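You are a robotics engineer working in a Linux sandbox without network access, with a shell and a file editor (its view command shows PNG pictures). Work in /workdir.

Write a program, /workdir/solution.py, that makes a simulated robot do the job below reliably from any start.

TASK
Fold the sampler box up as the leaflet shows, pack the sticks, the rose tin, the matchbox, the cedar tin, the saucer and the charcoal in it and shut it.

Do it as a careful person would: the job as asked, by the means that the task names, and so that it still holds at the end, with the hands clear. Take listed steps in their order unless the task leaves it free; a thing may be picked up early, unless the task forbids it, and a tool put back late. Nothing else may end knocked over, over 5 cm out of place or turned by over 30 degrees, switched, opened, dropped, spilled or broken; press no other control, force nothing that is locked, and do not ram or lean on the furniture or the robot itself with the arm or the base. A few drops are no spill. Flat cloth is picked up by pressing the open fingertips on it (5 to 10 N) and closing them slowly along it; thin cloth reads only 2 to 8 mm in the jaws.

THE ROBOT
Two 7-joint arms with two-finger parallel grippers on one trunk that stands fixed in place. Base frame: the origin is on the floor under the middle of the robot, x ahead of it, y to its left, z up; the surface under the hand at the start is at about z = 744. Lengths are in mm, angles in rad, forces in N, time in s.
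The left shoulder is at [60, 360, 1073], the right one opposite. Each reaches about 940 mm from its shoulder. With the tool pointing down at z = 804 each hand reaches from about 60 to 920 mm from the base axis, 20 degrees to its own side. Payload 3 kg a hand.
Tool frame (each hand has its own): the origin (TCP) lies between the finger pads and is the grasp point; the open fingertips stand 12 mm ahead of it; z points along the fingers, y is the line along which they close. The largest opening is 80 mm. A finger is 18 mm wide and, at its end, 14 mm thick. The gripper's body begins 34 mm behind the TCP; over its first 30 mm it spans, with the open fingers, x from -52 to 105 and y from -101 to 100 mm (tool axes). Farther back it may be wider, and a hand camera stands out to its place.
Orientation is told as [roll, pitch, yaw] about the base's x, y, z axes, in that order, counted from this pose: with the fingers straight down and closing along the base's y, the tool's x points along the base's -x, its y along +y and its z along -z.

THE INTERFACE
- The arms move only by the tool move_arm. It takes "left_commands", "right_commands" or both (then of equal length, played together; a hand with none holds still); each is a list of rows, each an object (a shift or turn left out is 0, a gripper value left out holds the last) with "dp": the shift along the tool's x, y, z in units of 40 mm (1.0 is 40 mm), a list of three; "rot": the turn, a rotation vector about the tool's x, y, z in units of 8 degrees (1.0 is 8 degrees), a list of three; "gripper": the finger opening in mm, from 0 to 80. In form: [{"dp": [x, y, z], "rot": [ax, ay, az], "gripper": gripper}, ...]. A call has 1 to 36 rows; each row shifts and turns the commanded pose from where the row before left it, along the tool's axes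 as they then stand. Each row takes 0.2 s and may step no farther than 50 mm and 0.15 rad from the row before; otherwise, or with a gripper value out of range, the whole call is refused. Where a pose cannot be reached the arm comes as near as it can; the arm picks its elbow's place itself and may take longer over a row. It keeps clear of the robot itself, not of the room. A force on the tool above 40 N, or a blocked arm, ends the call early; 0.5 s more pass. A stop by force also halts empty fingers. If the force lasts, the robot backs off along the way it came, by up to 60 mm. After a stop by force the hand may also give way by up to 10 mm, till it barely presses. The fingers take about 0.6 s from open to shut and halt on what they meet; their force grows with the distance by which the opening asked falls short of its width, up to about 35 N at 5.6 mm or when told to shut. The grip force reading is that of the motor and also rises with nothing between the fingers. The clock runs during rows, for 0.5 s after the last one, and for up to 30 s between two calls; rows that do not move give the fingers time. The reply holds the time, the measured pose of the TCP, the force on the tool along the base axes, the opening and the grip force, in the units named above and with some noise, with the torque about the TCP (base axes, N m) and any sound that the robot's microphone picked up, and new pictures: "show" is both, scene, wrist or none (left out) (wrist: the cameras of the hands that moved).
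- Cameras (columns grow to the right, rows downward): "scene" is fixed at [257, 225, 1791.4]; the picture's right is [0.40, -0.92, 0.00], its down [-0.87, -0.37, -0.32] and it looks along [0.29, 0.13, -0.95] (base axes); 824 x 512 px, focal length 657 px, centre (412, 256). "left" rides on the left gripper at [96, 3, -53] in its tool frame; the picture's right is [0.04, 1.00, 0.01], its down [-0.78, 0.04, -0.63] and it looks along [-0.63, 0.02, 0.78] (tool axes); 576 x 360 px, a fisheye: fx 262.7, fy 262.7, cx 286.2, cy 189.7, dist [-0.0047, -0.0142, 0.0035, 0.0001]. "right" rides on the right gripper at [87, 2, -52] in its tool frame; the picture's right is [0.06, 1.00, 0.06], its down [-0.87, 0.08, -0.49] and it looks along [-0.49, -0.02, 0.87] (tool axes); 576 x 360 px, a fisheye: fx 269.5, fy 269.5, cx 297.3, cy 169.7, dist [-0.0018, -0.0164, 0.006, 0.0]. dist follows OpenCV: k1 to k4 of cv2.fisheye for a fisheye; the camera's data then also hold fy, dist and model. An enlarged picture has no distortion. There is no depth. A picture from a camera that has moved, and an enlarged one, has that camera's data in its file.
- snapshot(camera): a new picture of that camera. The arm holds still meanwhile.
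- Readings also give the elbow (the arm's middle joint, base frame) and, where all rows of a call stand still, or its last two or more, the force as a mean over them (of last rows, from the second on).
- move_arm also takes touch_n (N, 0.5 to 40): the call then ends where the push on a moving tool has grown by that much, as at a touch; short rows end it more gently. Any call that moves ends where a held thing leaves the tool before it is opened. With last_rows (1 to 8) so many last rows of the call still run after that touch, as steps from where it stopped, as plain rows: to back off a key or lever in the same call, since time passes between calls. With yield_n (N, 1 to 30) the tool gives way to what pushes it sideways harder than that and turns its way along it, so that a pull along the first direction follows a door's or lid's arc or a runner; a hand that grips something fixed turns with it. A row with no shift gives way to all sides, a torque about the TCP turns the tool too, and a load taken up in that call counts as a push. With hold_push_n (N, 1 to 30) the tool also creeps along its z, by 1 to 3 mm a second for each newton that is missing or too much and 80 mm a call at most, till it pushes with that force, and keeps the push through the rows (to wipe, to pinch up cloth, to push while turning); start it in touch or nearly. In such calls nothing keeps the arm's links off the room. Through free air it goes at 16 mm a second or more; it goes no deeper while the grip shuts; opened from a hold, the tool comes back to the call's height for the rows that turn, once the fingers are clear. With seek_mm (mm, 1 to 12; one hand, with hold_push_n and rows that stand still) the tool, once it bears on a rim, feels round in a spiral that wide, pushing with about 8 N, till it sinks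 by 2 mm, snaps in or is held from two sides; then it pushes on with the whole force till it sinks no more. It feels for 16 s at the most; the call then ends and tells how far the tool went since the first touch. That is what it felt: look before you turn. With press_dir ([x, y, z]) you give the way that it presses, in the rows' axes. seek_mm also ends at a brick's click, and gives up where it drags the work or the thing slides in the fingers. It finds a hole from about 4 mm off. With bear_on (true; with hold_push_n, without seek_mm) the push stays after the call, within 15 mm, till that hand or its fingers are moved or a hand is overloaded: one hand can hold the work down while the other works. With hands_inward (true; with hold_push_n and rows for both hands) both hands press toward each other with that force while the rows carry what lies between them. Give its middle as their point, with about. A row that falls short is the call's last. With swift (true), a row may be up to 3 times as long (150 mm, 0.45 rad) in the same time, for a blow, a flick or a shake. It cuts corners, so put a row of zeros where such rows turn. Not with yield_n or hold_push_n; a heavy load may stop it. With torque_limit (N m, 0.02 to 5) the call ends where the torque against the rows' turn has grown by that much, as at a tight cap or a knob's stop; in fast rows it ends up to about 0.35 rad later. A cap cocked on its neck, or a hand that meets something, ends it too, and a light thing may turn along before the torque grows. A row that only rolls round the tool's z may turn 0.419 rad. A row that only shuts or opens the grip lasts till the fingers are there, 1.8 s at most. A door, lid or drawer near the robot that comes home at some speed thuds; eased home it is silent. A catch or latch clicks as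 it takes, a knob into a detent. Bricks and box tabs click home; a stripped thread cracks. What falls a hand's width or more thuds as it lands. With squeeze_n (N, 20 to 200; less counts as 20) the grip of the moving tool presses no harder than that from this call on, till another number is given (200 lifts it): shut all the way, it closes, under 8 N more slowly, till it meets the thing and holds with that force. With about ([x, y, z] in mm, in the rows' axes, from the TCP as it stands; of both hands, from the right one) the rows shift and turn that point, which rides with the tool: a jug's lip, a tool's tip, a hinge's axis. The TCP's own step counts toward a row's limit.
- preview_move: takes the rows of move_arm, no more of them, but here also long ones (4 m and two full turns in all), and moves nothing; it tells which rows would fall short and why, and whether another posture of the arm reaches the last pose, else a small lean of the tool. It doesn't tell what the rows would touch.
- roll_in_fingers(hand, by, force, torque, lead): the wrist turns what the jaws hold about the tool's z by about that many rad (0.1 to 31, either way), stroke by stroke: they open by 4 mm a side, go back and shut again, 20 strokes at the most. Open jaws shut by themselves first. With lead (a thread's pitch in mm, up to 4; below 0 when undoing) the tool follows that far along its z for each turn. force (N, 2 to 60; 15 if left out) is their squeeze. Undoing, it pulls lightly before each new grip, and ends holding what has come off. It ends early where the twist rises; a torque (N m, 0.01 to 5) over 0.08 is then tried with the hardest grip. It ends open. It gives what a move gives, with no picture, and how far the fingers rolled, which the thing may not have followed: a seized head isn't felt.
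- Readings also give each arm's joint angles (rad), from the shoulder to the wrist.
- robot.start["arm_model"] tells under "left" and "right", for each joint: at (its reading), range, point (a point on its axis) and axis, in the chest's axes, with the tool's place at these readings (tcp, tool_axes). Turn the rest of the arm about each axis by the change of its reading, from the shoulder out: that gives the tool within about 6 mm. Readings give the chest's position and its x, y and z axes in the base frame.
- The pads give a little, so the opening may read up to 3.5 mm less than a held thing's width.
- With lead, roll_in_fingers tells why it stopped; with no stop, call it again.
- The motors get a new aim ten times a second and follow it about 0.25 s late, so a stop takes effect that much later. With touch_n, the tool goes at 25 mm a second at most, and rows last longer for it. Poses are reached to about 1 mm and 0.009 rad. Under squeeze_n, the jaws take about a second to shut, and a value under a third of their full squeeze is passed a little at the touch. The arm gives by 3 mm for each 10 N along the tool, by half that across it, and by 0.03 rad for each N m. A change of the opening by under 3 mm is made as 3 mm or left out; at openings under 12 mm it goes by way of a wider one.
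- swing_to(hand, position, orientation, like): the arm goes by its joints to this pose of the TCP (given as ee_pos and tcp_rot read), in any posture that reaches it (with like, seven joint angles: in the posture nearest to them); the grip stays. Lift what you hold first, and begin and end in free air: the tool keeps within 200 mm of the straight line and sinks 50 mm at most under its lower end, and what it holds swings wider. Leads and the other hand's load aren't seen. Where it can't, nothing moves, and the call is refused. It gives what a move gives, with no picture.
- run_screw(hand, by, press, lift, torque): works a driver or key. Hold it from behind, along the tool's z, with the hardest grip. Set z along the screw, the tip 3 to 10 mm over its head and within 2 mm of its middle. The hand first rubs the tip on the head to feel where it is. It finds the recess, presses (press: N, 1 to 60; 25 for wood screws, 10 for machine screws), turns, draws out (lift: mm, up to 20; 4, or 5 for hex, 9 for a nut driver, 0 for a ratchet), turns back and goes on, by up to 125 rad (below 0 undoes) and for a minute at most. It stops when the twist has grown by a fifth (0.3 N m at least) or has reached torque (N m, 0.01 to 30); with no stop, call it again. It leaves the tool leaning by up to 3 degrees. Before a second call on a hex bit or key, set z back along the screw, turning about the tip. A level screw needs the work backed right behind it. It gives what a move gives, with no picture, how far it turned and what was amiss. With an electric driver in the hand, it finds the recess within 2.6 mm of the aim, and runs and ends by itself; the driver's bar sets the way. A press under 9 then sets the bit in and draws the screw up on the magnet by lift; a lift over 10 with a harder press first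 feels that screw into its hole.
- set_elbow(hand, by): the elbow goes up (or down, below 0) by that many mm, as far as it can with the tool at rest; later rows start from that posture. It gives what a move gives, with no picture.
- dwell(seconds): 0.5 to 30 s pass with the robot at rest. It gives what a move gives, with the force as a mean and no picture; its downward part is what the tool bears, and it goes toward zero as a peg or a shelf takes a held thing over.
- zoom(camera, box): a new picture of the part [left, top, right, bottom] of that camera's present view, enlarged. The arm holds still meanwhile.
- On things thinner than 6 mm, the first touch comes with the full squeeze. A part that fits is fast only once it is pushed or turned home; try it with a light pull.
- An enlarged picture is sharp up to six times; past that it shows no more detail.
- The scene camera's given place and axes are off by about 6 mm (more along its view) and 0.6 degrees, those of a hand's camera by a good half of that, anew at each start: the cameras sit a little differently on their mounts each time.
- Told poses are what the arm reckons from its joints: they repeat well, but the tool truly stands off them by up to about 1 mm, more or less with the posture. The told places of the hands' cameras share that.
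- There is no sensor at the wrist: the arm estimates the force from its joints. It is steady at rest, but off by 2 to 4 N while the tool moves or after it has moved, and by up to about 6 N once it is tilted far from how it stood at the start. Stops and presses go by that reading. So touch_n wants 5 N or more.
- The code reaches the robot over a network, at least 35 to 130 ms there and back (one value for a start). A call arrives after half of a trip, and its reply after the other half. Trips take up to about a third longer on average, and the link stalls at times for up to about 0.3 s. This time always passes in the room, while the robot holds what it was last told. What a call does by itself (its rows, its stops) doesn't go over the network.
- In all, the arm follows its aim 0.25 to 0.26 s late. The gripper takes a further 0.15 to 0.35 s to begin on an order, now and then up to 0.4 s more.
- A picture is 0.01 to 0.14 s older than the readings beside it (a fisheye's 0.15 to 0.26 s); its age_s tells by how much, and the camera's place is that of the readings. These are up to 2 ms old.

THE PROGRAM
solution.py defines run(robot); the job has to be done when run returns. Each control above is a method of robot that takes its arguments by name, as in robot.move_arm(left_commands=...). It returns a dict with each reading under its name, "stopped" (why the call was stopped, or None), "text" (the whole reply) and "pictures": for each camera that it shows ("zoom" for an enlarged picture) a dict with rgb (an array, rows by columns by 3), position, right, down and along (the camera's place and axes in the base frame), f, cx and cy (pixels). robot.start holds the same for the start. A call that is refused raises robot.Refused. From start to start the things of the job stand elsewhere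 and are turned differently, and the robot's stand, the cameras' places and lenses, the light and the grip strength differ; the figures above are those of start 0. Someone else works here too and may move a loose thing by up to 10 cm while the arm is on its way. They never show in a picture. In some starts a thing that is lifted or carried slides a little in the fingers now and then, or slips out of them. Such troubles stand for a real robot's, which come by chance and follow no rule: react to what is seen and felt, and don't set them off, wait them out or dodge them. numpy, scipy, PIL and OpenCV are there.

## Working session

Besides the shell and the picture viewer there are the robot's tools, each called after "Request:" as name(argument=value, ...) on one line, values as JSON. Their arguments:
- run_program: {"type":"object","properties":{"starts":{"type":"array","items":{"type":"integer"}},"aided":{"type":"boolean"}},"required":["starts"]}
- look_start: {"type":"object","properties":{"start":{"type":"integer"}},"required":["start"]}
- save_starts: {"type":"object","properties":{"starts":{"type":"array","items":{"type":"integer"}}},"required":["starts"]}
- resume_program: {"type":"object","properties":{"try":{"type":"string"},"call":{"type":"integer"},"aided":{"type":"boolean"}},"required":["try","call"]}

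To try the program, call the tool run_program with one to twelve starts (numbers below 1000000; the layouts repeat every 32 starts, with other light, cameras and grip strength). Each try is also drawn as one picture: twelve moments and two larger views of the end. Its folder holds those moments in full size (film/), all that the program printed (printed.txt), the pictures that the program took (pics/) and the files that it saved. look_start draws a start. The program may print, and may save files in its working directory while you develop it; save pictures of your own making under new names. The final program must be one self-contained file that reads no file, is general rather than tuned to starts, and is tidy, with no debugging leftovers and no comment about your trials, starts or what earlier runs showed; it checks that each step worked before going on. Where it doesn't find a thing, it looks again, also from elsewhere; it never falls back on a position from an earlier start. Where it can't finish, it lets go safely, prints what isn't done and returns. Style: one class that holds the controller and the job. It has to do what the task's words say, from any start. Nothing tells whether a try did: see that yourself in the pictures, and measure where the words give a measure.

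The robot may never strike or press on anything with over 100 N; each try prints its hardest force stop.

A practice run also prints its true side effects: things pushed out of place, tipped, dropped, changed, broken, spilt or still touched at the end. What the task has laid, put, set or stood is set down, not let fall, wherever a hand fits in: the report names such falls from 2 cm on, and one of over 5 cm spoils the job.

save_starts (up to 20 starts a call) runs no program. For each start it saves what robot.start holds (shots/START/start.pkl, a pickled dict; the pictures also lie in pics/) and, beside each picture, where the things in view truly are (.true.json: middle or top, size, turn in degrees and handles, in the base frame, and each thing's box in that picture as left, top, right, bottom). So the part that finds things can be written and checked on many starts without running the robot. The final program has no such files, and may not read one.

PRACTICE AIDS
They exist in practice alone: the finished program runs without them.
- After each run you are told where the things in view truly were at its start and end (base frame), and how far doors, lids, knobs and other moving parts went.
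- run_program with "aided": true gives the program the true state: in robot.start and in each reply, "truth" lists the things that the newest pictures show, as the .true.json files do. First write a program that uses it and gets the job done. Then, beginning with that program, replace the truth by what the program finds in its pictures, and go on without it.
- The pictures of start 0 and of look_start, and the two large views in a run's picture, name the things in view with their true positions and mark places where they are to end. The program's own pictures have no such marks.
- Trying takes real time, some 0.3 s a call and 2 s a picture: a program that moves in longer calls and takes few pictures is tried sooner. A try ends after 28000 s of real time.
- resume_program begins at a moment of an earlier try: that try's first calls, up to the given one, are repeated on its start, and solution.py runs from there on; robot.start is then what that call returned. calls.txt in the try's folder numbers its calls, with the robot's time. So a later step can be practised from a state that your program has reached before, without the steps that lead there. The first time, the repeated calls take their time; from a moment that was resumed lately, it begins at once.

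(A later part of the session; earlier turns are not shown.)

```bash
cd /workdir; cat src/f_fold.py
```

```text
    # ----- Folding ----------------------------------------------------------------------------

    def near_hold(self, angle, pitch=0, rise=0):
        """The right hand on the near side, which stands at `angle`; pitch lifts the lid's end."""
        foot = vec(0, -191, 0)
        point = vec(-86.5 - 40 * cos(angle), -20, 1.5 + 40 * sin(angle))
        return self.pose(foot + rx(pitch) @ (point - foot) + vec(0, 0, rise),
                         rx(pitch) @ ry(angle - 90) @ rz(90), (0, 0, 0))

    def far_hold(self, angle=90, pitch=0, rise=0):
        """The left hand on the far side; a pitch below zero lifts the front end."""
        foot = vec(0, 86.5, 0)
        point = vec(86.5 + 40 * cos(angle), 65, 1.5 + 40 * sin(angle))
        return self.pose(foot + rx(pitch) @ (point - foot) + vec(0, 0, rise),
                         rx(pitch) @ ry(90 - angle) @ rx(-12) @ rz(-90), (0, 0, 0))

    def front_hold(self, pitch=0, rise=0):
        """The right hand on the finished front wall; pitch lifts the lid's end."""
        foot = vec(0, -88, 0)
        return self.pose(foot + rx(pitch) @ (vec(0, -83.2, 26) - foot) + vec(0, 0, rise), rx(pitch) @ rz(180))

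    def best_place(self, tasks):
        """Where the box should lie for the arms to follow tasks(), a list of hands with their poses."""
        now, best = self.box, (0, None)
        depths = sorted((55, 75, 95, 120, 145, 170, 200), key=lambda depth: abs(depth - 95) + 2 * abs(depth - self.from_edge()))
        for skew, aside, depth in product((0, -8, -16, -24), sorted({0, self.leeway}), depths):
            x, y, _ = self.table_point(depth, self.station - aside)
            self.box = dict(now, x=x, y=y, yaw=self.edge[1] + skew)
            enough = 0.25 if skew or aside else 0.6
            if best[0] < enough and self.on_table(edges_at(self.box)[0])[:, 0].max() < LEAFLET_FOOT - 15:
                ease = min(self.ease(hand, poses) for hand, poses in tasks())
                best = best_of(best, (ease, self.box))
        self.box = now
        if best[1] is None:
            raise Setback('there is no place for the box that both arms reach')
        return best[1]

    def overhang_place(self):
        """The nearest place, by drawing only, at which the near side stands out over the table's edge."""
        front, rear = self.from_edge((0, -167, 0)), self.from_edge((0, 320, 0))
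        share = (167 - 20) / 487
        skew = self.box['yaw'] - self.edge[1]
        for _ in range(3):
            goal = (116 - 9 * abs(math.tan(math.radians(skew)))) * cos(skew)
            if self.from_edge((0, -20, 0)) < goal + 3:
                return None
            if front < goal:
                ends = front, front + (goal - front) / share
            else:
                ends = (goal - share * min(rear, goal)) / (1 - share), min(rear, goal)
            skew = math.degrees(math.asin((ends[0] - ends[1]) / 487))
        yaw = self.edge[1] + skew
        x, y, _ = self.to_base((0, -167, 0)) + rz(self.edge[1])[:, 0] * (ends[0] - front) + 167 * rz(yaw)[:, 1]
        return dict(x=x, y=y, yaw=yaw)

    def draw_to_edge(self):
        """Draws the blank by its two ends till a finger can get under the near side."""
        def pusher(hand, gap, z, lean):
            if hand == 'left':
                return self.pose((76.5 + gap, 319, z), ry(-lean), (9, 0, TIP), 0)
            return self.pose((84 + gap, -167, z), ry(-lean) @ rz(180), (-9, 0, TIP), 0)

        for _ in range(3):
            goal = self.overhang_place()
            if goal is None:
                return
            lean = {hand: self.lean_to_reach(hand, lambda lean: pusher(hand, 5, 0, lean), range(least, 46))
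                    for hand, least in zip(HANDS, (3, 26))}
            for hand in HANDS:
                self.travel(hand, *[pusher(hand, gap, z, lean[hand]) for gap, z in ((5, 60), (5, 0), (-70, 0))])
            for gap, z, stride in ((5, 15, 20), (5, 0.4, 3), (0, 0.4, 3)):
                self.move(*[[pusher(hand, gap, z, lean[hand])] for hand in HANDS], stride=stride)
            self.box.update(goal)
            self.move(*[[pusher(hand, 0, 0.4, lean[hand])] for hand in HANDS], stride=5, hold=1)
            self.move(*[[pusher(hand, 4, 8, lean[hand]), pusher(hand, 4, 110, lean[hand])] for hand in HANDS], hold=1)
            self.look(*HANDS)
        raise Setback('the blank does not come to the edge of the table')

    def raise_near_side(self):
        """Lifts the near side from below, creases it and takes it in the right hand."""
        def holder(z):
            return self.pose((45, 68, z), rx(-15) @ rz(-90), grip=70)

        def lifter(x, z, lean=20, y=-20):
            return self.pose((x, y, z), ry(-lean) @ rz(90), (0, 30, TIP), 60)

        def over():
            return [lifter(-86.5 - 40 * cos(a) + 2.5 * sin(a), 1.5 + 38 * sin(a) + 2.5 * cos(a)) for a in (88, 105, 118, 130)]

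        if self.box['near side'] > 55:
            return
        self.draw_to_edge()
        arc = [lifter(-79.2 - 49 * cos(a), -9 + 49 * sin(a) - a / 10) for a in (0, 8, 16, 24, 32, 40, 50, 60, 70)]
        self.travel('left', holder(70), holder(-4), beside=over()[-1])
        self.go('left', holder(12), stride=25)
        self.travel('right', lifter(-142, 60, y=-90), lifter(-142, 10), lifter(-142, -9), arc[-1], over()[-1], self.near_hold(66))
        self.go('right', lifter(-142, 10), stride=25)
        self.move([holder(-4)], [lifter(-142, -9)], stride=1.5, hold=1)
        self.go('right', *arc, stride=8, hold=1)
        self.look(*HANDS, expect={'near side': 65})
        self.require('near side', 45)
        self.go('right', *over(), stride=6, hold=1)
        self.look(*HANDS, expect={'near side': 128})
        self.require('near side', 112)
        self.go('right', self.near_hold(68), stride=10)
        self.close_on('right', 'near side', CARD)
        self.go('left', holder(30), self.pose((60, 200, 130), rx(-15) @ rz(-90)))

    def raise_far_side(self):
        """Tilts the far side off the table, hooks it up, creases it and takes it in the left hand."""
        def hook(x, z, lean):
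            return self.pose((x, 50, z), ry(lean) @ rx(-8) @ rz(-90), (0, 40, TIP), 80)

        def over():
            return [hook(86.5 + 40 * cos(a) - 2.5 * sin(a), 1.5 + 40 * sin(a) + 2.5 * cos(a), 10) for a in (105, 118, 130)]

        def stroke():
            return [hook(143, 70, 16), hook(143, 3, 16), hook(114, 16, -9), over()[-1], self.far_hold()]

        if self.box['far side'] > 55:
            return
        self.pinch('right', 'near side', CARD, self.near_hold(self.box['near side']), self.near_hold(76))
        self.box = self.best_place(lambda: [('left', stroke()), ('right', [self.near_hold(66, 6, 4), self.near_hold(76)])])
        self.go('right', self.near_hold(70, rise=1), self.near_hold(70), stride=8, twist=2, hold=1)
        self.look(*HANDS, expect={'near side': 70})
        self.travel('left', *stroke())
        self.go('right', self.near_hold(66, 6, 4), hold=2)
        x, _, z = self.tilted_point('far side', (135.5, 50, 0), pitch=6, lift=22)
        if z < 12:
            raise Setback('the blank slid in the fingers')
        self.go('left', hook(x + 7, 16, 16), stride=15)
        self.go('left', hook(x + 7, 3, 16), hook(x - 7, 3, 16), stride=4)
        self.move([hook(126, 3, 8), hook(124, 3, 0), hook(120, 10, -5), hook(114, 16, -9)],
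                  [self.near_hold(72, 3, 2)] + [self.near_hold(76)] * 3, stride=8)
        self.move([hook(102, 26, 0), hook(86, 32, 10)], [self.near_hold(73), self.near_hold(70)], stride=8, hold=1)
        self.look(*HANDS, expect={'far side': 84})
        self.require('far side', 55)
        self.go('left', *over(), stride=6, hold=1)
        self.look(*HANDS, expect={'far side': 128})
        self.require('far side', 112)
        self.go('left', self.far_hold(85), stride=15)
        self.close_on('left', 'far side', CARD)
        self.release('right')
        self.go('right', backed(self.aim['right'], 40), self.pose((-60, -130, 110), rz(90)))

    def tilted_point(self, panel, point, **guess):
        """Where a point of the blank is, in the box frame, while the right hand tilts it."""
        slack = dict(x=8, y=8, yaw=4, lift=10, pitch=4, roll=4)
        box = fit_box([self.view(hand) for hand in HANDS], dict(self.box, **guess), slack, self.errors)[0]
        position, axes = panel_frames(box)[panel]
        return self.to_box(position + axes @ point)

    def shift_blank(self, *strokes):
        """Takes the blank by its far side to a place where the right hand can make these strokes."""
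        self.pinch('left', 'far side', CARD, self.far_hold(self.box['far side']), self.far_hold())
        self.box = self.best_place(lambda: [('left', [self.far_hold()])] + [('right', stroke()) for stroke in strokes])
        self.go('left', self.far_hold(), self.far_hold(rise=-2), stride=8, twist=3, hold=1)
        self.look(*HANDS, expect={'near side': 62, 'far side': 90})

    def ear_stroke(self, hand, sign, way=BACK_EAR_WAY, height=20):
        """Poses with which the shut fingers push an ear round; the way is given for the far back ear."""
        end = 1 if hand == 'left' else -1

        def pusher(x, y, z):
            def leaning(lean):
                return self.pose((sign * x + 20 * sin(lean), end * y, z), ry(-lean) @ rx(-15 * end) @ rz(-90 * end), grip=0)
            return leaning(self.lean_to_reach(hand, leaning, range(-15 if hand == 'left' else 0, 16)))

        return [pusher(*way[0], 80), *[pusher(x, y, height) for x, y in way], pusher(*way[-1], 80)]

    def sweep_ear(self, hand, stroke):
        self.travel(hand, *stroke)
        self.go(hand, raised(stroke[0], -15, 0), hold=2)
        self.go(hand, stroke[1], stride=8)
        self.go(hand, *stroke[2:], stride=12, hold=1)

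    def fold_front_ears(self):
        """Turns both front ears in; the near one less, as its side still leans out."""
        def near():
            return self.ear_stroke('right', -1, LEANING_EAR_WAY, 28)

        def far():
            return self.ear_stroke('right', 1, FRONT_EAR_WAY)

        for name, stroke, least, rest in (('near front ear', near, 42, 62), ('far front ear', far, 70, 82)):
            if self.box[name] < least:
                self.shift_blank(stroke)
                self.sweep_ear('right', stroke())
                self.look(*HANDS, expect={name: rest})
                self.require(name, least)

    def fold_front_wall(self):
        rolled = self.box['wall top'] + self.box['inner wall']
        if rolled > 155 and self.box['front wall'] > 80:
            self.park('left')
            self.travel('right', self.front_hold(rise=60), self.front_hold(rise=-20))
            self.go('right', raised(self.front_hold(), 40, 80), hold=1)
        else:
            if not self.things:
                self.clear_space()
            self.fold_front_ears()
            if rolled < 50:
                self.roll_front_wall()
            else:
                self.bring_wall_back()
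        self.lock_front_wall()

    def wall_fork(self, z, opening):
        return self.pose((0, -66, z), rz(180), (0, -opening / 2, TIP), opening)

    def roll_front_wall(self):
        """Raises the front wall and rolls the inner wall over both ears, leaving the jaws astride it."""
        def lifter(y, z):
            return self.pose((20, y, z), rx(15) @ rz(90), (-9, 0, TIP), 10)

        def roller(x, y, z, lean):
            return self.pose((x, y, z), ry(-lean) @ rz(90), (-9, -40, TIP), 80)

        def turner(yaw, lean):
            return self.pose((0, -62, 35), rz(yaw - 90) @ ry(lean) @ rz(90), (0, -47, TIP))

        def turning():
            return [turner(yaw, 15) for yaw in range(90, 166, 15)] + [turner(180, 0)]

        def stroke():
            return [lifter(-200, 70), lifter(-200, 6), lifter(-60, 72), roller(-46, -58, 65, 24), roller(-7, -54, 35, 0),
                    *turning(), self.wall_fork(20, 24)]

        self.shift_blank(stroke)
        self.travel('right', *stroke())
        self.move([self.far_hold(83, pitch=-4.5)], [lifter(-200, 70)])
        self.go('right', lifter(-200, 35), stride=15)
        if self.touch('right', lifter(-200, 6), 10) and self.measured('right')[0][2] > lifter(-200, 12)[0][2]:
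            self.things.clear()
            raise Setback('something lies before the blank')
        self.go('right', lifter(-200, 6), lifter(-185, 6), stride=4)
        self.move([self.far_hold(83, rise=-2)], [lifter(-180, 12)], stride=4)
        self.go('right', *[lifter(*point) for point in ((-176, 25), (-168, 40), (-157, 50), (-135, 64), (-110, 76), (-90, 84))],
                stride=10)
        self.go('left', self.far_hold(rise=-2), hold=1)
        self.look(*HANDS, expect={'front wall': 77, 'wall top': 29, 'inner wall': 7, 'near front ear': 84, 'far front ear': 89})
        self.require('front wall', 55)
        self.go('right', lifter(-75, 82), lifter(-60, 72), stride=10)
        self.jaws['right'] = 80
        self.go('right', roller(-46, -58, 70, 0), roller(-46, -58, 68, 12), roller(-46, -58, 65, 24), stride=10)
        self.go('right', roller(-10, -58, 65, 22), stride=8)
        self.go('right', roller(-7, -50, 54, 12), roller(-7, -52, 44, 4), roller(-7, -54, 35, 0), stride=4, hold=1)
        self.go('right', *turning(), hold=1)
        self.look(*HANDS, expect={'front wall': 90, 'wall top': 97, 'inner wall': 31, 'near side': 90, 'near front ear': 90})
        self.close_on_wall(75)

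    def bring_wall_back(self):
        """For a rolled wall that has sprung open: one finger stands it up, then the other presses the inner wall down."""
        def stroke():
            return [self.pose((0, y, z), rx(lean) @ rz(180), (0, opening / 2, TIP), opening) for y, z, lean, opening in (
                (-140, 85, 30, 76), (-140, 36, 30, 76), (-121, 34, 30, 76), (-105, 38, 30, 76), (-86, 38, 30, 76),
                (-86, 38, 30, 48), (-86, 34, 15, 44), (-87, 35, 0, 40))]

        self.shift_blank(stroke)
        self.travel('right', *stroke())
        for pose in stroke():
            self.go('right', pose, stride=5, twist=3, hold=1)
        self.look(*HANDS, expect={'front wall': 88, 'wall top': 97, 'inner wall': 20, 'near side': 85, 'near front ear': 90})
        self.close_on_wall(35)

    def close_on_wall(self, opening):
        """Takes the blank over from the left hand by closing the right one's jaws round the rolled wall."""
        self.require('front wall', 75)
        self.release('left')
        self.go('right', *[self.wall_fork(35, width) for width in range(opening, 23, -5)], self.wall_fork(20, 24), stride=3)
        self.go('left', self.far_hold(rise=60), self.within_reach('left', self.pose((20, 170, 120), rx(-12) @ rz(-90))))

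    def lock_front_wall(self):
        """Squeezes the doubled wall together and presses it down, so that its tabs click into their slots.

        The tabs scrape over the floor, which takes several squeezes.
        """
        def astride(z, y=-83, grip=None):
            return self.pose((0, y, z), rz(180), grip=grip)

        def squeeze():
            for _ in range(20):
                if self.grip('right', 0, hold=0) < 10.5:
                    return
                self.grip('right', self.opening('right') + 8, hold=0)
            raise Setback('the inner wall does not go down')

        self.holds['right'] = 'front wall', self.aim['right'][0][2], 3 * CARD
        for force, stride in ((33, 0.8), (38, 1.2), (38, 2.5)):
            self.go('right', astride(18, -81), stride=3)
            squeeze()
            self.look(*HANDS, expect={'wall top': 71, 'inner wall': 108})
            self.grip('right', 15, hold=0)
            self.go('right', astride(12), stride=3)
            squeeze()
            self.touch('right', astride(-14), force - 2, stride)
            self.grip('right', 13, hold=0)
            self.touch('right', astride(-18), force if self.clicks < 2 else 22, stride)
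            self.go('right', astride(14), astride(14, grip=30 if self.clicks >= 2 else 15), stride=3, hold=2)
            if self.clicks >= 2:
                break
        else:
            raise Setback('the tabs do not take')
        self.holds['right'], self.loose = None, [name for name in HINGES if name not in LOCKED]
        self.go('right', astride(80), hold=1)
        self.look(*HANDS, expect=dict.fromkeys(LOCKED, 90))
        self.leeway = round(FREED - self.shift_station(FREED, WORK_SPACE))

    def fold_back_ears(self):
        for name, sign in (('near back ear', -1), ('far back ear', 1)):
            if self.box[name] < 83:
                self.shift_tray(lambda: [('left', self.ear_stroke('left', sign))])
                self.sweep_ear('left', self.ear_stroke('left', sign))
                self.look('left', expect={name: 90})
                self.require(name, 83)

    def shift_tray(self, tasks):
        """Slides the tray to a place that suits the tasks, and holds it down there."""
        now, hold = self.box, self.front_hold()
        self.box = goal = self.best_place(lambda: tasks() + [('right', [self.front_hold(), self.front_hold(10)])])
        there = self.front_hold(), self.front_hold(10)
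        self.box = now
        self.pinch('right', 'front wall', 3 * CARD, hold, *there)
        self.go('right', hold, stride=3)
        ahead = self.shifted('left', (0, max(self.to_box(vec(goal['x'], goal['y'], 0))[1], 0), 0))
        self.box = goal
        self.move([ahead], [self.front_hold()], stride=10, twist=2)
        self.go('right', self.front_hold(rise=-5), stride=3, hold=1)
        self.look(*HANDS)

    def raise_back_wall(self):
        """Stands the back wall and the lid up to crease them, then lays the lid back on the table."""
        def lifter(y, z, lean=35):
            return self.pose((0, y, z), rx(-lean) @ rz(-90), (-9, 0, -6), 0)

        def on_arc(angle):
            return lifter(86.5 + 250 * cos(angle), 1.5 + 250 * sin(angle))

        def stroke():
            return [lifter(365, 120), lifter(365, 62), on_arc(45), on_arc(92), lifter(74, 246, 48), lifter(101, 70, 44), lifter(330, 120),
                    self.pose((0, 330, 0), rz(-90)), self.pose((0, 147, 0), rz(-90))]

        self.shift_tray(lambda: [('left', stroke())])
        self.travel('left', *stroke())
        self.go('right', self.front_hold(10))
        self.go('left', lifter(365, 62), lifter(328, 62), stride=10)
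        self.move([on_arc(16)], [self.front_hold(rise=-2)], twist=3.5)
        self.go('left', *[on_arc(angle) for angle in (25, 35, 45, 55, 65, 75, 85, 92)], stride=25)
        self.go('left', lifter(74, 246, 48), lifter(88, 170, 48), lifter(101, 70, 44), stride=15, hold=1)
        self.look(*HANDS, expect={'back wall': 88, 'lid': 14})
        self.require('back wall', 70)
        self.go('left', lifter(200, 90, 44), lifter(320, 130), self.pose((0, 300, 250), rz(-90)), stride=25)
        self.go('left', self.within_reach('left', self.pose((-30, 200, 270), rz(-20), grip=80)), hold=2)
        self.look(*HANDS, expect={'back wall': 36, 'lid': 12})

    def lay_lid_flat(self):
        def presser(share, along=195):
            wall, lid = share * self.box['back wall'], share * (self.box['back wall'] + self.box['lid'])
            point = (0, 86.5 + 49 * cos(wall) + along * cos(lid), 3 + 49 * sin(wall) + along * sin(lid))
            return self.pose(point, rz(-90), (9, 0, TIP), 60)

        def stroke():
            return [presser(share) for share in np.linspace(1.15, 0.04, 10)]

        if not self.holds['right']:
            self.shift_tray(lambda: [('left', stroke())])
        arc = stroke()
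        self.travel('left', *arc, presser(0, 10), height=250)
        self.go('left', *arc, stride=15)
        self.go('left', presser(0), stride=3, hold=1)
        self.go('left', *arc[:2:-1], hold=1)
        self.look(*HANDS, expect={'back wall': 15, 'lid': -3})
        self.go('left', self.pose((0, 160, 120), rx(-10) @ rz(-90)), self.pose((0, 145, 25), rx(-10) @ rz(-90)), stride=25)
        self.go('left', self.pose((0, 147, 0), rx(-10) @ rz(-90)), stride=3, hold=2)
        self.go('left', self.pose((0, 240, 130), rz(-90)), hold=1)
        self.look('left', expect={'back wall': 4, 'lid': 3})
        self.require('back wall', -15, 15)

    def stand_up(self, name, right_over):
        """Hooks a wing or the flap up with one finger while the other holds the lid down.

        Creased right over, it springs back to upright; else it is left leaning outward.
        """
        _, hinge, outward, _ = PANELS[name]
        hinge, outward = vec(hinge[0], hinge[1] or 228, 0), vec(*outward, 0)
        yaw = 0 if name == 'flap' else -90
        sign = round(outward @ rz(yaw)[:, 1])

        def fork(out, z, lean, opening=80, finger=-1):
            return self.pose(hinge + out * outward + vec(0, 0, z), turn(np.cross((0, 0, 1), outward), lean) @ rz(yaw),
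                             (0, finger * sign * opening / 2, TIP), opening)

        def stroke():
            return [fork(-40, 110, 0), fork(-24, 100, 14), fork(-24, 70, 18), fork(-52, 35, 18), fork(-55, 3, -25, 36), fork(-25, 0, 3, 36, 1),
                    fork(8, 35, 0, 36, 1), fork(-10, 120, 0, 36, 1)]

        self.shift_tray(lambda: [('left', stroke())])
        self.travel('left', *stroke())
        position, axes = panel_frames(self.box)['lid']
        height = self.to_box(position + axes @ (hinge + 40 * outward))[2]
        self.move([fork(-24, 100, 14)], [self.front_hold(float(np.clip(8 - height / 6, 0, 8)))], hold=1)
        self.go('left', fork(-24, 70, 18), fork(-24, 35, 18), stride=20)
        self.go('left', fork(-52, 35, 18), stride=6)
        self.go('right', self.front_hold(rise=-8), stride=3)
        self.go('left', fork(-52, 20, 9), fork(-53, 4, 0), fork(-54, -1, -8), stride=4, hold=1)
        closing = ((68, -15), (57, -22), (46, -25), (36, -25)) if right_over else ((68, -13), (56, -19), (48, -23))
        for opening, lean in closing:
            self.go('left', fork(-55 if right_over else -53, -3 - 14 * sin(lean), lean, opening), stride=2, twist=2)
        if right_over:
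            self.go('left', fork(-56, 3, -15, 36), fork(-59, 3, -5, 36), stride=3, twist=4)
            self.go('left', fork(-25, -1, 3, 36, 1), stride=1, twist=1.2, hold=2)
            self.go('left', fork(-20, 20, 0, 36, 1), fork(8, 35, 0, 36, 1), fork(8, 70, 0, 36, 1), stroke()[-1], stride=20, hold=1)
        else:
            self.go('left', fork(-53, 4, -8), fork(-53, 120, 0), stride=20, hold=1)
        self.look('left', expect={name: 90 if right_over else 56, 'back wall': 2, 'lid': 3})
        self.require(name, 84 if right_over else 40)

    def set_for_packing(self):
        self.shift_tray(self.shutting_strokes)
        self.go('right', self.front_hold(), stride=3)
        self.release('right')
        self.go('right', self.front_hold(rise=90), hold=1)
        self.look(*HANDS)
        self.things.clear()
```

```bash
cd /workdir; ls runs | tail -8; cat runs/106_start371/printed.txt | head -30; sed -n 60,135p runs/106_start371/log.txt | cut -c1-260
```

```text
106_start353
106_start355
106_start371
106_start378
107_start378
108_start378
109_start378
110_start378
raise the far side the right hand fell short
raise the far side the right hand fell short
    m #78 raise_near_sid:17 r[97 -159 150] F[1 -1 1] w0.0 c200
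    m #79 travel r[-114 -90 149] F[-0 -0 1] w0.0 [1.1 -0.2 -0.6 2.9 -1.1 0.4 0.0] [98 -385 1396]
    m #80 raise_near_sid:18 r[-114 -19 20] F[-1 0 2] w60.0 c122
    m #81 raise_near_sid:19 l[45 68 5] F[-4 4 23] w69.6 r[-114 -19 1] F[-0 -0 1] w60.0 c124
    m #82 raise_near_sid:20 l[48 68 5] F[3 2 19] w69.5 r[-70 -20 40] F[-6 -2 1] w60.8 c102
  L #84 raise_near_sid:21 0.91 mv[4 -1 1] err[0.4 -0.9 -0.5] y-0.4 NS=65
    m #85 raise_near_sid:23 l[45 67 5] F[5 -1 19] w69.2 r[-32 -20 39] F[-5 -0 3] w60.7 c94
  L #87 raise_near_sid:24 0.95 mv[1 -2 1] err[0.0 -0.2 -0.5] y-0.4 NS=132
    m #88 raise_near_sid:26 l[44 68 5] F[4 0 19] w69.2 r[-98 -19 28] F[0 -1 0] w60.0 c120
    m #89 raise_near_sid:27 l[44 68 5] F[4 -0 19] w69.2 r[-97 -20 27] F[-1 -1 1] w2.8 c119
    m #90 raise_near_sid:28 l[60 200 130] F[0 -1 -0] w69.6 c232
== raise_far_side MARK 91 122s
    m #92 raise_far_side:15 r[-96 -20 28] F[-1 -0 1] w2.8 c230
  L #94 raise_far_side:16 0.77 mv[-1 1 -0] err[0.3 -0.5 0.5] y-0.1 NS=70
    m #95 raise_far_side:17 l[83 193 148] F[1 -2 -0] w69.6 c234
    m #96 travel l[104 50 149] F[1 1 1] w69.6 [-0.3 1.1 1.2 1.6 -0.8 1.3 -0.6] [367 381 1182]
    m #97 raise_far_side:18 r[-98 -24 48] F[-0 0 0] w2.9 c126
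    m #100 raise_far_side:22 l[103 50 27] F[1 -2 3] w77.5 c124
    m #101 raise_far_side:23 l[92 50 15] F[9 -1 5] w78.7 c112
  ! DRIFT #102 r [1.216, 0.351, -0.559, 2.499, -2.03, 0.051, 1.274] pred [0.99, 0.37, -0.36, 2.59, -1.02, 0.05, 0.2] got [1.653, 0.829, -1.058, 2.316, -1.852, -0.545, 1.283]
    m #102 raise_far_side:24 l[82 53 13] F[18 7 3] w80.1 r[-99 -22 29] F[-16 -7 4] w3.6 c67
    m #103 raise_far_side:26 l[49 50 39] F[6 2 2] w80.0 r[-98 -20 28] F[-7 -2 4] w2.9 c75
  L #105 raise_far_side:27 0.74 mv[-2 1 0] err[-0.3 -0.9 0.5] y-0.3 FS=83
    m #106 raise_far_side:29 l[21 50 38] F[4 -2 4] w80.0 c67
  L #108 raise_far_side:30 0.98 mv[-0 1 0] err[0.8 -0.5 -0.5] y0.2 FS=134
    m #109 raise_far_side:32 l[88 62 29] F[-1 -0 1] w80.0 c99
    m #110 raise_far_side:33 l[90 63 30] F[2 2 0] w2.9 c102
    m #111 raise_far_side:34 r[-94 -20 28] F[-1 -1 2] w27.9 c99
  ! DRIFT #112 r [1.66, 0.714, -1.0, 2.382, -1.847, -0.319, 1.267] pred [1.39, 0.67, -1.17, 2.27, -2.24, -0.58, 1.24] got [0.859, 0.38, -0.447, 2.215, -2.862, -0.569, 1.854]
  ! #112 ['right hand out of reach, approached as far as the arm can: row 5 (row 5: joint 5, 6 at its end (1 is at the shoulder); short by 8.0 mm and 0.035 rad)']
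    m #112 raise_far_side:35 r[-63 -124 107] F[-1 0 1] w27.9 c136
!! SETBACK the right hand fell short [('raise_far_side', 1403), ('go', 1021), ('move', 997)]
  L #115 setback  err[0.1 -4.6 -0.5] y0.2 FS=134(84)
  ! #117 ['right hand out of reach, approached as far as the arm can: row 2 (row 2: joint 5, 6 at its end (1 is at the shoulder); short by 9.0 mm and 0.017 rad)']
    m #117 let_go:10 r[-64 -124 112] F[-1 1 0] w27.9 c139
!! SETBACK the right hand fell short [('let_go', 2094), ('go', 1021), ('move', 997)]
  L #120 setback  err[0.1 -4.6 -0.5] y0.2
!! FAIL RuntimeError('dev stop') [('attempt', 2107), ('report', 2243)]
  ! q left [-0.379, 1.162, 1.04, 1.84, -1.035, 0.838, -0.515]
  ! q right [0.871, 0.361, -0.457, 2.227, -2.869, -0.567, 1.861]
  L #123 fail  err[0.1 -4.6 -0.5] y0.2
```

```bash
cd /workdir; cat dev/hook.py; cat dev/build; sed -n 1,200p dev/t_dry.py
```

```text
# ---- dev only ----
import pickle, time, traceback, sys
np.set_printoptions(suppress=True, precision=1, linewidth=200)
STATE=None; STOP=None; MAXFAIL=3
TN={'near side':'left side','far side':'right side','near front ear':'left front ear','far front ear':'right front ear','near back ear':'left back ear','far back ear':'right back ear','near wing':'left lid wing','far wing':'right lid wing','flap':'lid flap'}
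SH={n:''.join(w[0] for w in n.split()).upper() if ' ' in n else n for n in HINGES}; SH['far wing']='FWg'; SH['near wing']='NWg'
f1=lambda v:'['+' '.join('%.1f'%x for x in v)+']'
f0=lambda v:'['+' '.join('%.0f'%x for x in v)+']'
class Counted:
    def __init__(s,robot,n): s._r=robot; s.n=n; s.start=robot.start; s.Refused=robot.Refused; s.truth={}; s.seen=set(); s.take(robot.start); s.log=open('log.txt','w')
    def p(s,*a): print(*a,file=s.log,flush=True)
    def take(s,r):
        for t in r.get('truth') or []: s.truth[t['name']]=t; s.seen.add(t['name'])
    def __getattr__(s,k):
        f=getattr(s._r,k)
        def g(**kw):
            s.n+=1
            pre=s.__dict__.get('last',s.start)
            try: r=f(**kw)
            except s.Refused as e: s.p('  ! refused',k,str(e)[:200]); raise
            s.take(r)
            if 'left_joint angles' in r: s.last=r
            if k=='move_arm' and 'arms' in s.__dict__ and not r['stopped']:
                for h in HANDS:
                    rows=kw.get(h+'_commands')
                    if not rows: continue
                    arm=s.arms[h]; q=vec(*pre[h+'_joint angles'])[None]; p,R=[a[0] for a in forward(arm,q)[:2]]
                    for row in rows:
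                        p=p+R@vec(*row['dp'])*40; R=R@rotation(np.radians(8*vec(*row['rot'])))
                        if any(row['dp']) or any(row['rot']): q=solve(arm,q,(p,R),2)[0]
                    if abs(q[0]-r[h+'_joint angles']).max()>0.12: s.p('  ! DRIFT #%d'%s.n,h[0],pre[h+'_joint angles'],'pred',q[0].round(2).tolist(),'got',r[h+'_joint angles'])
            if k in ('move_arm','swing_to'):
                extra=[l for l in r['text'].split('\n') if not l.startswith(('time','left_','right_','chest','left joints','right joints','stops so far','stopped in'))]
                if extra: s.p('  ! #%d'%s.n,str(extra)[:260])
            return r
        return g
class Dev(BoxJob):
    def p(s,*a): s.robot.p(*a)
    def where(s):
        f=sys._getframe(2)
        while f.f_code.co_name in ('go','grip','move','travel','touch','release','close_on'): f=f.f_back
        return '%s:%d'%(f.f_code.co_name[:14],f.f_lineno-f.f_code.co_firstlineno)
    def hand(s,h):
        p,R=s.measured(h); return '%s%s F%s w%.1f'%(h[0],f0(s.to_box(p+R[:,2]*12)),f0(rz(-s.box['yaw'])@s.force(h)),s.opening(h))
    def move(s,left=(),right=(),**k):
        try: return super().move(left,right,**k)
        finally: s.p('    m #%d'%s.robot.n,s.where(),*[s.hand(h) for h,w in zip(HANDS,(left,right)) if w or np.linalg.norm(s.force(h))>7],'c%.0f'%clearance(*[balls(s.arms[h],s.joints(h)[None]) for h in HANDS])[0])
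    def travel(s,h,*a,**k):
        super().travel(h,*a,**k); s.p('    m #%d travel'%s.robot.n,s.hand(h),f1(s.reading[h+'_joint angles']),f0(s.reading[h+'_elbow']))
    def view(s,name,picture=None):
        v=super().view(name,picture); s.robot.views=getattr(s.robot,'__dict__').get('views',[])+[v]; return v
    def note(s,tag,extra=''):
        T=s.robot.truth; seen=s.robot.seen; o=[]
        if 'sampler box' in seen:
            t=T['sampler box']; o.append('err%s y%.1f'%(f1(s.to_box(vec(*t['centre']))-(0,0,1.5)),t['yaw']-s.box['yaw'])+(' TILT%d'%t['tilt'] if t['tilt'] else ''))
        for n in HINGES:
            k='sampler box '+TN.get(n,n); t=T[k]['now'] if k in seen else None
            shown=s.robot.__dict__.setdefault('shown',{}); old=shown.get(n,(0,0)); cur=(s.box[n],old[1] if t is None else t)
            if max(abs(cur[0]-old[0]),abs(cur[1]-old[1]))>2.5: shown[n]=cur; o.append('%s=%.0f'%(SH[n],s.box[n])+('' if t is not None and abs(t-s.box[n])<1.6 else '?' if t is None else '(%.0f)'%t))
        s.p('  L #%d'%s.robot.n,tag,extra,*o)
        V=s.robot.__dict__.get('views',[]); ims=[]
        for v in V:
            cam=corrected(v,s.errors[v['name']]); im=v['rgb'].copy(); ids,px,nr,kind=expected_edges(cam,s.box,v['blockers']); off=seek_edges(v,px,nr,kind,np.full(len(px),4.))
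            for p,o_ in zip(px,off): cv2.circle(im,tuple(np.int32(p*16).tolist()),14,(0,255,0) if abs(o_)<3 else (0,80,255),-1,shift=4)
            cv2.putText(im,'%d %s'%(s.robot.n,tag),(4,14),0,.5,(255,255,0),1); ims.append(cv2.resize(im,(576,360)))
        if ims: cv2.imwrite('fit%03d.jpg'%s.robot.n,np.hstack(ims[-4:])[:,:,::-1])
        if V: pickle.dump(dict(views=[{k:x for k,x in v.items() if k not in ('materials','brightness')} for v in V],box=s.box,before=getattr(s,'before',None),errors=s.errors,edge=s.edge,truth={k:T[k] for k in seen}),open('look%03d.pkl'%s.robot.n,'wb'))
        s.robot.views=[]; s.robot.seen=set()
    def look(s,*hands,**k):
        s.robot.seen=set(); s.robot.views=[]; b=dict(s.box); s.before=(b,k); r=super().look(*hands,**k)
        s.note(s.where(),'%.2f mv%s'%(r,f0([*(rz(-b['yaw'])@vec(s.box['x']-b['x'],s.box['y']-b['y'],0))[:2],s.box['yaw']-b['yaw']]))); return r
    def terr(s,t):
        T=s.robot.truth.get(t['name'])
        if not T or t['name'] not in s.robot.seen: return t['name'][:3]+'?'
        return t['name'][:3]+f1(rz(-s.box['yaw'])@(vec(*T['centre'])-t['foot']-(0,0,t['size'][2]/2)))+('' if is_round(t) else 'y%.0f'%wrap(T['yaw']-t['yaw'],180))+(' TILT%d'%T['tilt'] if T['tilt'] else '')
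    def keep(s,kind,**k):
        V=s.robot.__dict__.get('views',[])
        if V: pickle.dump(dict(view={a:x for a,x in s.cameras(V[-1:])[0].items() if a not in ('materials','brightness')},box=s.box,truth={a:s.robot.truth[a] for a in s.robot.seen},**k),open('%s%03d.pkl'%(kind,s.robot.n),'wb'))
        s.robot.views=[]; s.robot.seen=set()
    def spot_things(s,names):
        try: super().spot_things(names)
        finally: s.p('  S #%d'%s.robot.n,*[s.terr(s.things[n]) for n in names if n in s.things]); s.keep('spot')
    def look_at(s,h,seen):
        s.robot.seen=set(); t=seen
        try: t=super().look_at(h,seen); return t
        finally: s.p('  A #%d'%s.robot.n,h[0],s.terr(t),'mv%.0f'%np.linalg.norm(t['foot']-seen['foot'])); s.keep('at',seen=seen,thing=t)
    def close_on(s,h,*a,**k):
        super().close_on(h,*a,**k); s.took=s.measured(h)
    def slide_in_hand(s,h,taken):
        s.robot.seen=set(); o=super().slide_in_hand(h,taken); t=taken[1]; p,R=s.measured(h); Q=R@s.took[1].T
        held=dict(t,foot=p+Q@(t['foot']-s.took[0]),yaw=t['yaw']+np.degrees(rotvec(Q)[2]))
        s.p('  H #%d'%s.robot.n,f1(rz(-s.box['yaw'])@o),s.terr(dict(held,foot=held['foot']+o)),'w%.1f'%s.opening(h)); s.keep('held',thing=held,pose=s.measured(h)); return o
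    def report(s,name,e):
        print(name,e); s.p('!! SETBACK',str(e)[:150],[(f.name,f.lineno) for f in traceback.extract_tb(e.__traceback__)[1:] if f.lineno<Counted.take.__code__.co_firstlineno][:4])
        if s.box: s.peek('setback',*HANDS,'scene')
        s.fails=getattr(s,'fails',0)+1
        if s.fails>MAXFAIL: raise RuntimeError('dev stop')
    def pack(s,n):
        super().pack(n); C={t['name']:t for t in s.contents()}; s.p('  P #%d'%s.robot.n,f1(s.packed[n]['foot'][:2]-PLACES[n][0]),*[s.terr(C[k]) for k in (s.packed if len(s.packed)==6 else [n])]); s.keep('packed',things=C)
    def find_astray(s,n):
        s.robot.seen=set(); s.robot.views=[]; d=s.astray[n]; t0=time.time()
        try: super().find_astray(n)
        finally:
            t=s.things.get(n); s.p('  F #%d'%s.robot.n,n,'%.0fs'%(time.time()-t0),*([s.terr(t),f0(s.to_box(t['foot'])),f0(t['size']),t.get('aslant')] if t else ['not found']))
            pickle.dump(dict(views=[{a:x for a,x in c.items() if a not in ('materials','brightness')} for c in s.cameras(s.robot.views)],job={a:b for a,b in s.__dict__.items() if a not in ('robot','reading')},dropped=d,truth={a:s.robot.truth[a] for a in s.robot.seen}),open('astray%03d.pkl'%s.robot.n,'wb')); s.robot.views=[]
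    def survey(s):
        super().survey(); s.note('survey','edge %.0f skew %.1f leaf %.0f'%(s.from_edge(),s.box['yaw']-s.edge[1],s.leaflet)+('(%s)'%f0(s.on_table(vec(*s.robot.truth['box leaflet']['centre']))[:2]-(0,210)) if 'box leaflet' in s.robot.truth else ''))
def run(robot):
    st=pickle.loads(STATE) if STATE else None
    robot=Counted(robot,st['n'] if st else 0); states={}
    if st: job=Dev.__new__(Dev); job.__dict__.update(st['job']); job.robot=robot; job.reading=robot.start; job.arms['right']['wall'],=job.walls()[1]
    else: job=Dev(robot)
    t0=time.time(); robot.arms=job.arms; job.__dict__.setdefault('clicks',0); job.__dict__.setdefault('leeway',0); job.__dict__.setdefault('astray',{})
    if isinstance(job.packed,list): L=job.packed; job.packed={}; [job.check_place(job.things[n],job.things[n]) for n in L]
    job.__dict__.setdefault('loose',[n for n in HINGES if n not in LOCKED])
    try:
        for k,(name,step) in enumerate(job.steps().items()):
            key=name.replace(' the ',' ').replace(' ','_')
            if st and key!=st['next'] and not states: continue
            if k and (states or not st): job.reading=robot.dwell(seconds=0.5)
            states[robot.n]=pickle.dumps(dict(n=robot.n,next=key,job={a:b for a,b in job.__dict__.items() if a not in ('robot','reading')}))
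            robot.p('==',key,'MARK',robot.n,'%.0fs'%(time.time()-t0))
            if key==STOP: break
            if not job.attempt(name,step): raise RuntimeError('gave up')
        else:
            job.reading=robot.dwell(seconds=0.5); robot.p('== END MARK',robot.n,'%.0fs'%(time.time()-t0))
            states[robot.n]=pickle.dumps(dict(n=robot.n,next=None,job={a:b for a,b in job.__dict__.items() if a not in ('robot','reading')}))
    except Exception as e:
        robot.p('!! FAIL',repr(e),[(f.name,f.lineno) for f in traceback.extract_tb(e.__traceback__)[1:]])
        for h in HANDS: robot.p('  ! q',h,job.reading[h+'_joint angles'])
        robot.views=[]; robot.seen=set(); [job.view(n) for n in (*HANDS,'scene')]; job.note('fail')
    finally: pickle.dump(states,open('states.pkl','wb'))
def peek(s,tag,*cams):
    s.robot.seen=set(); s.robot.views=[]; [s.view(c) for c in cams or HANDS]; s.note(tag)
Dev.peek=peek
#!/bin/bash
# build [final] | build [TRY CALL [NEXTSTEP]] ; env STOP=step, X=extra.py
cd /workdir
if [ "$1" = final ]; then cat src/*.py > solution.py; else cat src/*.py dev/hook.py $X > solution.py
[ -n "$MF" ] && echo "MAXFAIL=$MF" >> solution.py
[ -n "$STOP" ] && echo "STOP='$STOP'" >> solution.py
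[ -n "$2" ] && python3 -c "
import pickle
s=pickle.loads(pickle.load(open('runs/$1/states.pkl','rb'))[$2])
if '$3': s['next']='$3'
print('STATE=',repr(pickle.dumps(s)))" >> solution.py; fi
python3 -m py_compile solution.py
# kinematic dry run of the job on all layouts
from load import *
import traceback,os
os.makedirs('/tmp/dry',exist_ok=True)
ED=pickle.load(open('/workdir/dev/edges.pkl','rb'))
class Fake:
    class Refused(Exception): pass
    def __init__(s,st):
        s.start=st; s.A={h:arm_of(st,h) for h in HANDS}; s.q={h:s.A[h]['at'][None].copy() for h in HANDS}; s.w={h:80 for h in HANDS}
        s.cmd={h:tuple(x[0] for x in forward(s.A[h],s.q[h])[:2]) for h in HANDS}; s.worst={}; s.tag=''; s.t=0
    def note(s,k,v):
        if v<s.worst.get((s.tag,k),1e9): s.worst[s.tag,k]=v
    def check(s):
        B={h:balls(s.A[h],s.q[h]) for h in HANDS}; s.note('clear',clearance(B['left'],B['right'])[0]-40)
        for h in HANDS:
            q=s.q[h][0]; s.note('lim'+h[0],(np.minimum(q-s.A[h]['range'][:,0],s.A[h]['range'][:,1]-q).min()-.1)*100)
            _,_,pt,J=forward(s.A[h],s.q[h]); s.note('self'+h[0],clearance(B[h],(pt[:,1:2]+vec(60,-60)[:,None]*J[:,None,3:,1],vec(66,66)))[0]-28); s.note('wall',off_wall(s.A[h],B[h])[0]*30+10); p,R=s.cmd[h]; C=np.array([(x,y,z) for x,y,z in ((30,100,-34),(-30,100,-34),(30,-100,-34),(-30,-100,-34),(-52,0,-36),(112,0,-48),(0,100,-100),(0,-100,-100))])@R.T+p
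            X=(C-s.e[0])@rz(s.e[1])[:,0]; Y=(C-s.e[0])@rz(s.e[1])[:,1]; Z=C[:,2]-s.e[0][2]
            s.note('leaf'+h[0],np.where((Y>s.leaf-4)&(Z<270),(316+.65*Z-X)*.84-5,99).min()); s.note('plat'+h[0],np.hypot(np.maximum(C[:,0]-165,0),np.maximum(C[:,2]-740,0)).min()-10)
    def reply(s,stopped=None):
        r=dict(stopped=stopped,text='')
        for h in HANDS:
            p,R=(x[0] for x in forward(s.A[h],s.q[h])[:2])
            r.update({h+'_ee_pos':p,h+'_tcp_rot':Rotation.from_matrix(R@DOWN).as_euler('xyz'),h+'_wrist_force':(0,0,0),h+'_grip_width':s.w[h],h+'_joint angles':s.q[h][0]})
        return r
    def move_arm(s,**k):
        rows={h:k[h+'_commands'] for h in HANDS if h+'_commands' in k}; s.t+=.6
        for rr in zip(*rows.values()):
            s.t+=.2
            for h,r in zip(rows,rr):
                p,R=s.cmd[h]; s.cmd[h]=(p+R@vec(*r['dp'])*40,R@rotation(np.radians(vec(*r['rot'])*8))); s.w[h]=r['gripper']
                q,m=solve(s.A[h],s.q[h],s.cmd[h],3); s.note('jump'+h[0],(.6-abs(q-s.q[h]).max())*100); s.q[h]=q
            s.check()
        return s.reply()
    def swing_to(s,hand,position,orientation,like):
        Q=s.q[hand]+np.linspace(0,1,21)[:,None]*(like-s.q[hand]); P,R=forward(s.A[hand],Q)[:2]; pts=(P[:,None]+np.vstack([BODY_POINTS,[(0,54,12),(0,-54,12)]])@R.transpose(0,2,1)).reshape(-1,3)
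        if hasattr(s,'W'): s.note('SWING'+hand[0],least_gap(pts,s.W)-10); s.note('SINK'+hand[0],pts[:,2].min()-s.e[0][2]-75)
        s.q[hand]=np.array([like]); s.cmd[hand]=(vec(*position),Rotation.from_euler('xyz',orientation).as_matrix()@DOWN); s.check(); s.t+=2; return s.reply()
    def set_elbow(s,hand,by):
        s.note('elbow',s.worst.get((s.tag,'elbow'),0)-1); A=s.A[hand]; z=lambda q:forward(A,q)[2][0,3,2]; z0=z(s.q[hand])
        for _ in range(60):
            q=s.q[hand]; n=np.linalg.svd(forward(A,q)[3][0])[2][-1]*.03; q2=max([solve(A,q+k*n,s.cmd[hand],2)[0] for k in (1,-1)],key=z)
            if z(q2)<z(q)+.01 or z(q)>z0+by: break
            s.q[hand]=q2
        return s.reply()
    def dwell(s,seconds): return s.reply()
_gp=good_postures; _cf=comfort; LAST={}
def comfort(arm,joints,other):
    _,_,pt,J=forward(arm,joints); e=pt[:,3]-arm['point'][0]
    LAST['t'].append(np.array([np.minimum(joints-arm['range'][:,0],arm['range'][:,1]-joints).min(1),np.linalg.svd(J,compute_uv=False)[:,-1],clearance(balls(arm,joints),other) if other else 99+0*e[:,0],off_wall(arm,balls(arm,joints))*30+20,e[:,2],LAST['m'][:len(e)]*-1 if len(LAST['m'])==len(e) else 0*e[:,0]])); LAST['q']=joints
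    c=_cf(arm,joints,other); LAST['c'].append(c+100*LAST['t'][-1][5]); return c
_so=solve
def solve(*a): r=_so(*a); LAST['m']=r[1]; return r
def good_postures(arm,now,poses,*a):
    LAST.update(t=[],c=[]); r=_gp(arm,now,poses,*a)
    if not r and a and os.environ.get('V'):
        if not LAST['t']: print('   no IK, spare',[round(spare_reach(arm,p)) for p in poses])
        else: c=np.array(LAST['c']); k=c.min(0).argmax(); print('   lim,sv,clear,wall,ez,miss',np.array(LAST['t'])[:,:,k].min(0).round(3).tolist(),'at',c[:,k].argmin(),'of',len(c),LAST['q'][k],[round(spare_reach(arm,p)) for p in poses])
    return r
fit_thing=lambda c,t,**k:(1,t)
import load; load.fit_thing=fit_thing; load.comfort=comfort; load.solve=solve; load.good_postures=good_postures
class Dry(BoxJob):
    def spot_things(s,names):
        s.park('left'); mid=(s.leaflet-TABLE_END+s.station-150)/2; [s.look_down(s.table_point(d,mid+a,290),y) for d,a,y in ((260, 0, 0), (130, 30, 90), (300, 0, 150), (130, 200, 90))[:int(os.environ.get('NV',1))]]; s.things.update({k:s.kept[k] for k in names})
    def look_at(s,h,seen): s.notes.append(h[0].upper()*(h=='left')+seen['name'][:2]); return seen
    def slide_in_hand(s,*a): return np.zeros(3)
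    def thing_camera(s,*a): return None
    def view(s,*a): return None
    def cameras(s,v): return v
    def tilted_point(s,*a,**k): return 135.5,50,25
    def close_on(s,h,name,*a,**k): s.grip(h,0); s.holds[h]=name,0,0
    def touch(s,h,pose,force=8,stride=4): s.go(h,pose,stride=stride); s.clicks+=2*(force>25); return stride<2
    def reach_for(s,thing,places,upright):
        s.eases=[]; r=super().reach_for(thing,places,upright)
        if not r and os.environ.get('V'): g=s.grasps(thing,upright); print('   ',thing['name'],upright,s.on_table(thing['foot']).round()-(0,s.leaflet,0),len(places),len(g),[(a[0][0],*a[1:3]) for a in g[:6]],np.round(s.eases[:12],2).tolist())
        return r
    eases=[]
    def ease(s,*a): s.eases.append(super().ease(*a)); return s.eases[-1]
    def require(s,*a): pass
    def best_place(s,t):
        b=super().best_place(t); d=s.on_table(vec(b['x'],b['y'],0))[0]; k=b['yaw']-s.edge[1]; n='%.0f'%d+'>'*int(s.on_table(vec(b['x'],b['y'],0))[1]<s.station-5)+('/%.0f'%k if abs(k)>1 else '')
        s.notes.append('.' if n==getattr(s,'ln',0) else n); s.ln=n; return b
    def look(s,*h,expect=None,**k): s.box.update(expect or {}); return 1
def dry(n):
    st,T=shot(n); f=Fake(st); j=Dry(f); j.box=truebox(T); j.edge=f.e=(ED[n][0]+7*rz(ED[n][1])[:,0],ED[n][1]); o=[]; j.notes=[]
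    j.things={k:dict(name=k,size=THINGS[k][0],yaw=T[k]['yaw'],foot=vec(*T[k]['centre'][:2],j.box['z'])) for k in THINGS}; j.edge[0][2]=j.box['z']
    j.leaflet=f.leaf=find_leaflet([mkview(st['pictures'][c],c,j.box) for c in HANDS],j.edge); j.arms['right']['wall'],=j.walls()[1]; f.A=j.arms; f.W=j.walls(0); j.station=j.on_table(j.to_base((0,0,0)))[1]; j.shift_station(50,WORK_SPACE+FREED)
    for h,y,sg in (('left',200,-1),('right',-130,1)): j.travel(h,j.within_reach(h,j.pose((0,y,100),rz(sg*90))))
    go=False
    for f.tag,step in list(j.steps().items())[1:]:
        if j.things: j.kept=dict(j.things)
        if os.environ.get('FROM') and not go:
            if f.tag!=os.environ['FROM']: continue
            go=True; a,b=pickle.load(open('/tmp/dry/%d %s'%(n,f.tag),'rb')); j.__dict__.update(a); f.__dict__.update(b); j.notes=[]; f.worst={}
        pickle.dump(({k:v for k,v in j.__dict__.items() if k!='robot'},{k:v for k,v in f.__dict__.items() if k!='start'}),open('/tmp/dry/%d %s'%(n,f.tag),'wb'))
        if f.tag==os.environ.get('TO'): break
        if f.tag.startswith(os.environ.get('SKIP','#')): continue
        try: step()
        except Setback as e: o.append('FAIL %s %s %s'%(f.tag,e,[x.lineno for x in traceback.extract_tb(e.__traceback__)[1:3]])); break
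    return '%d %.0fs '%(n,f.t)+' '.join([','.join(j.notes).replace(',.','.')]+o+['%s:%s%.0f'%(a[-9:],b,v) for (a,b),v in f.worst.items() if v<0])
if __name__=='__main__':
    from multiprocessing import Pool
    for l in Pool(2).imap(dry,[int(a) for a in sys.argv[1:]] or range(32)): print(l,flush=True)
```

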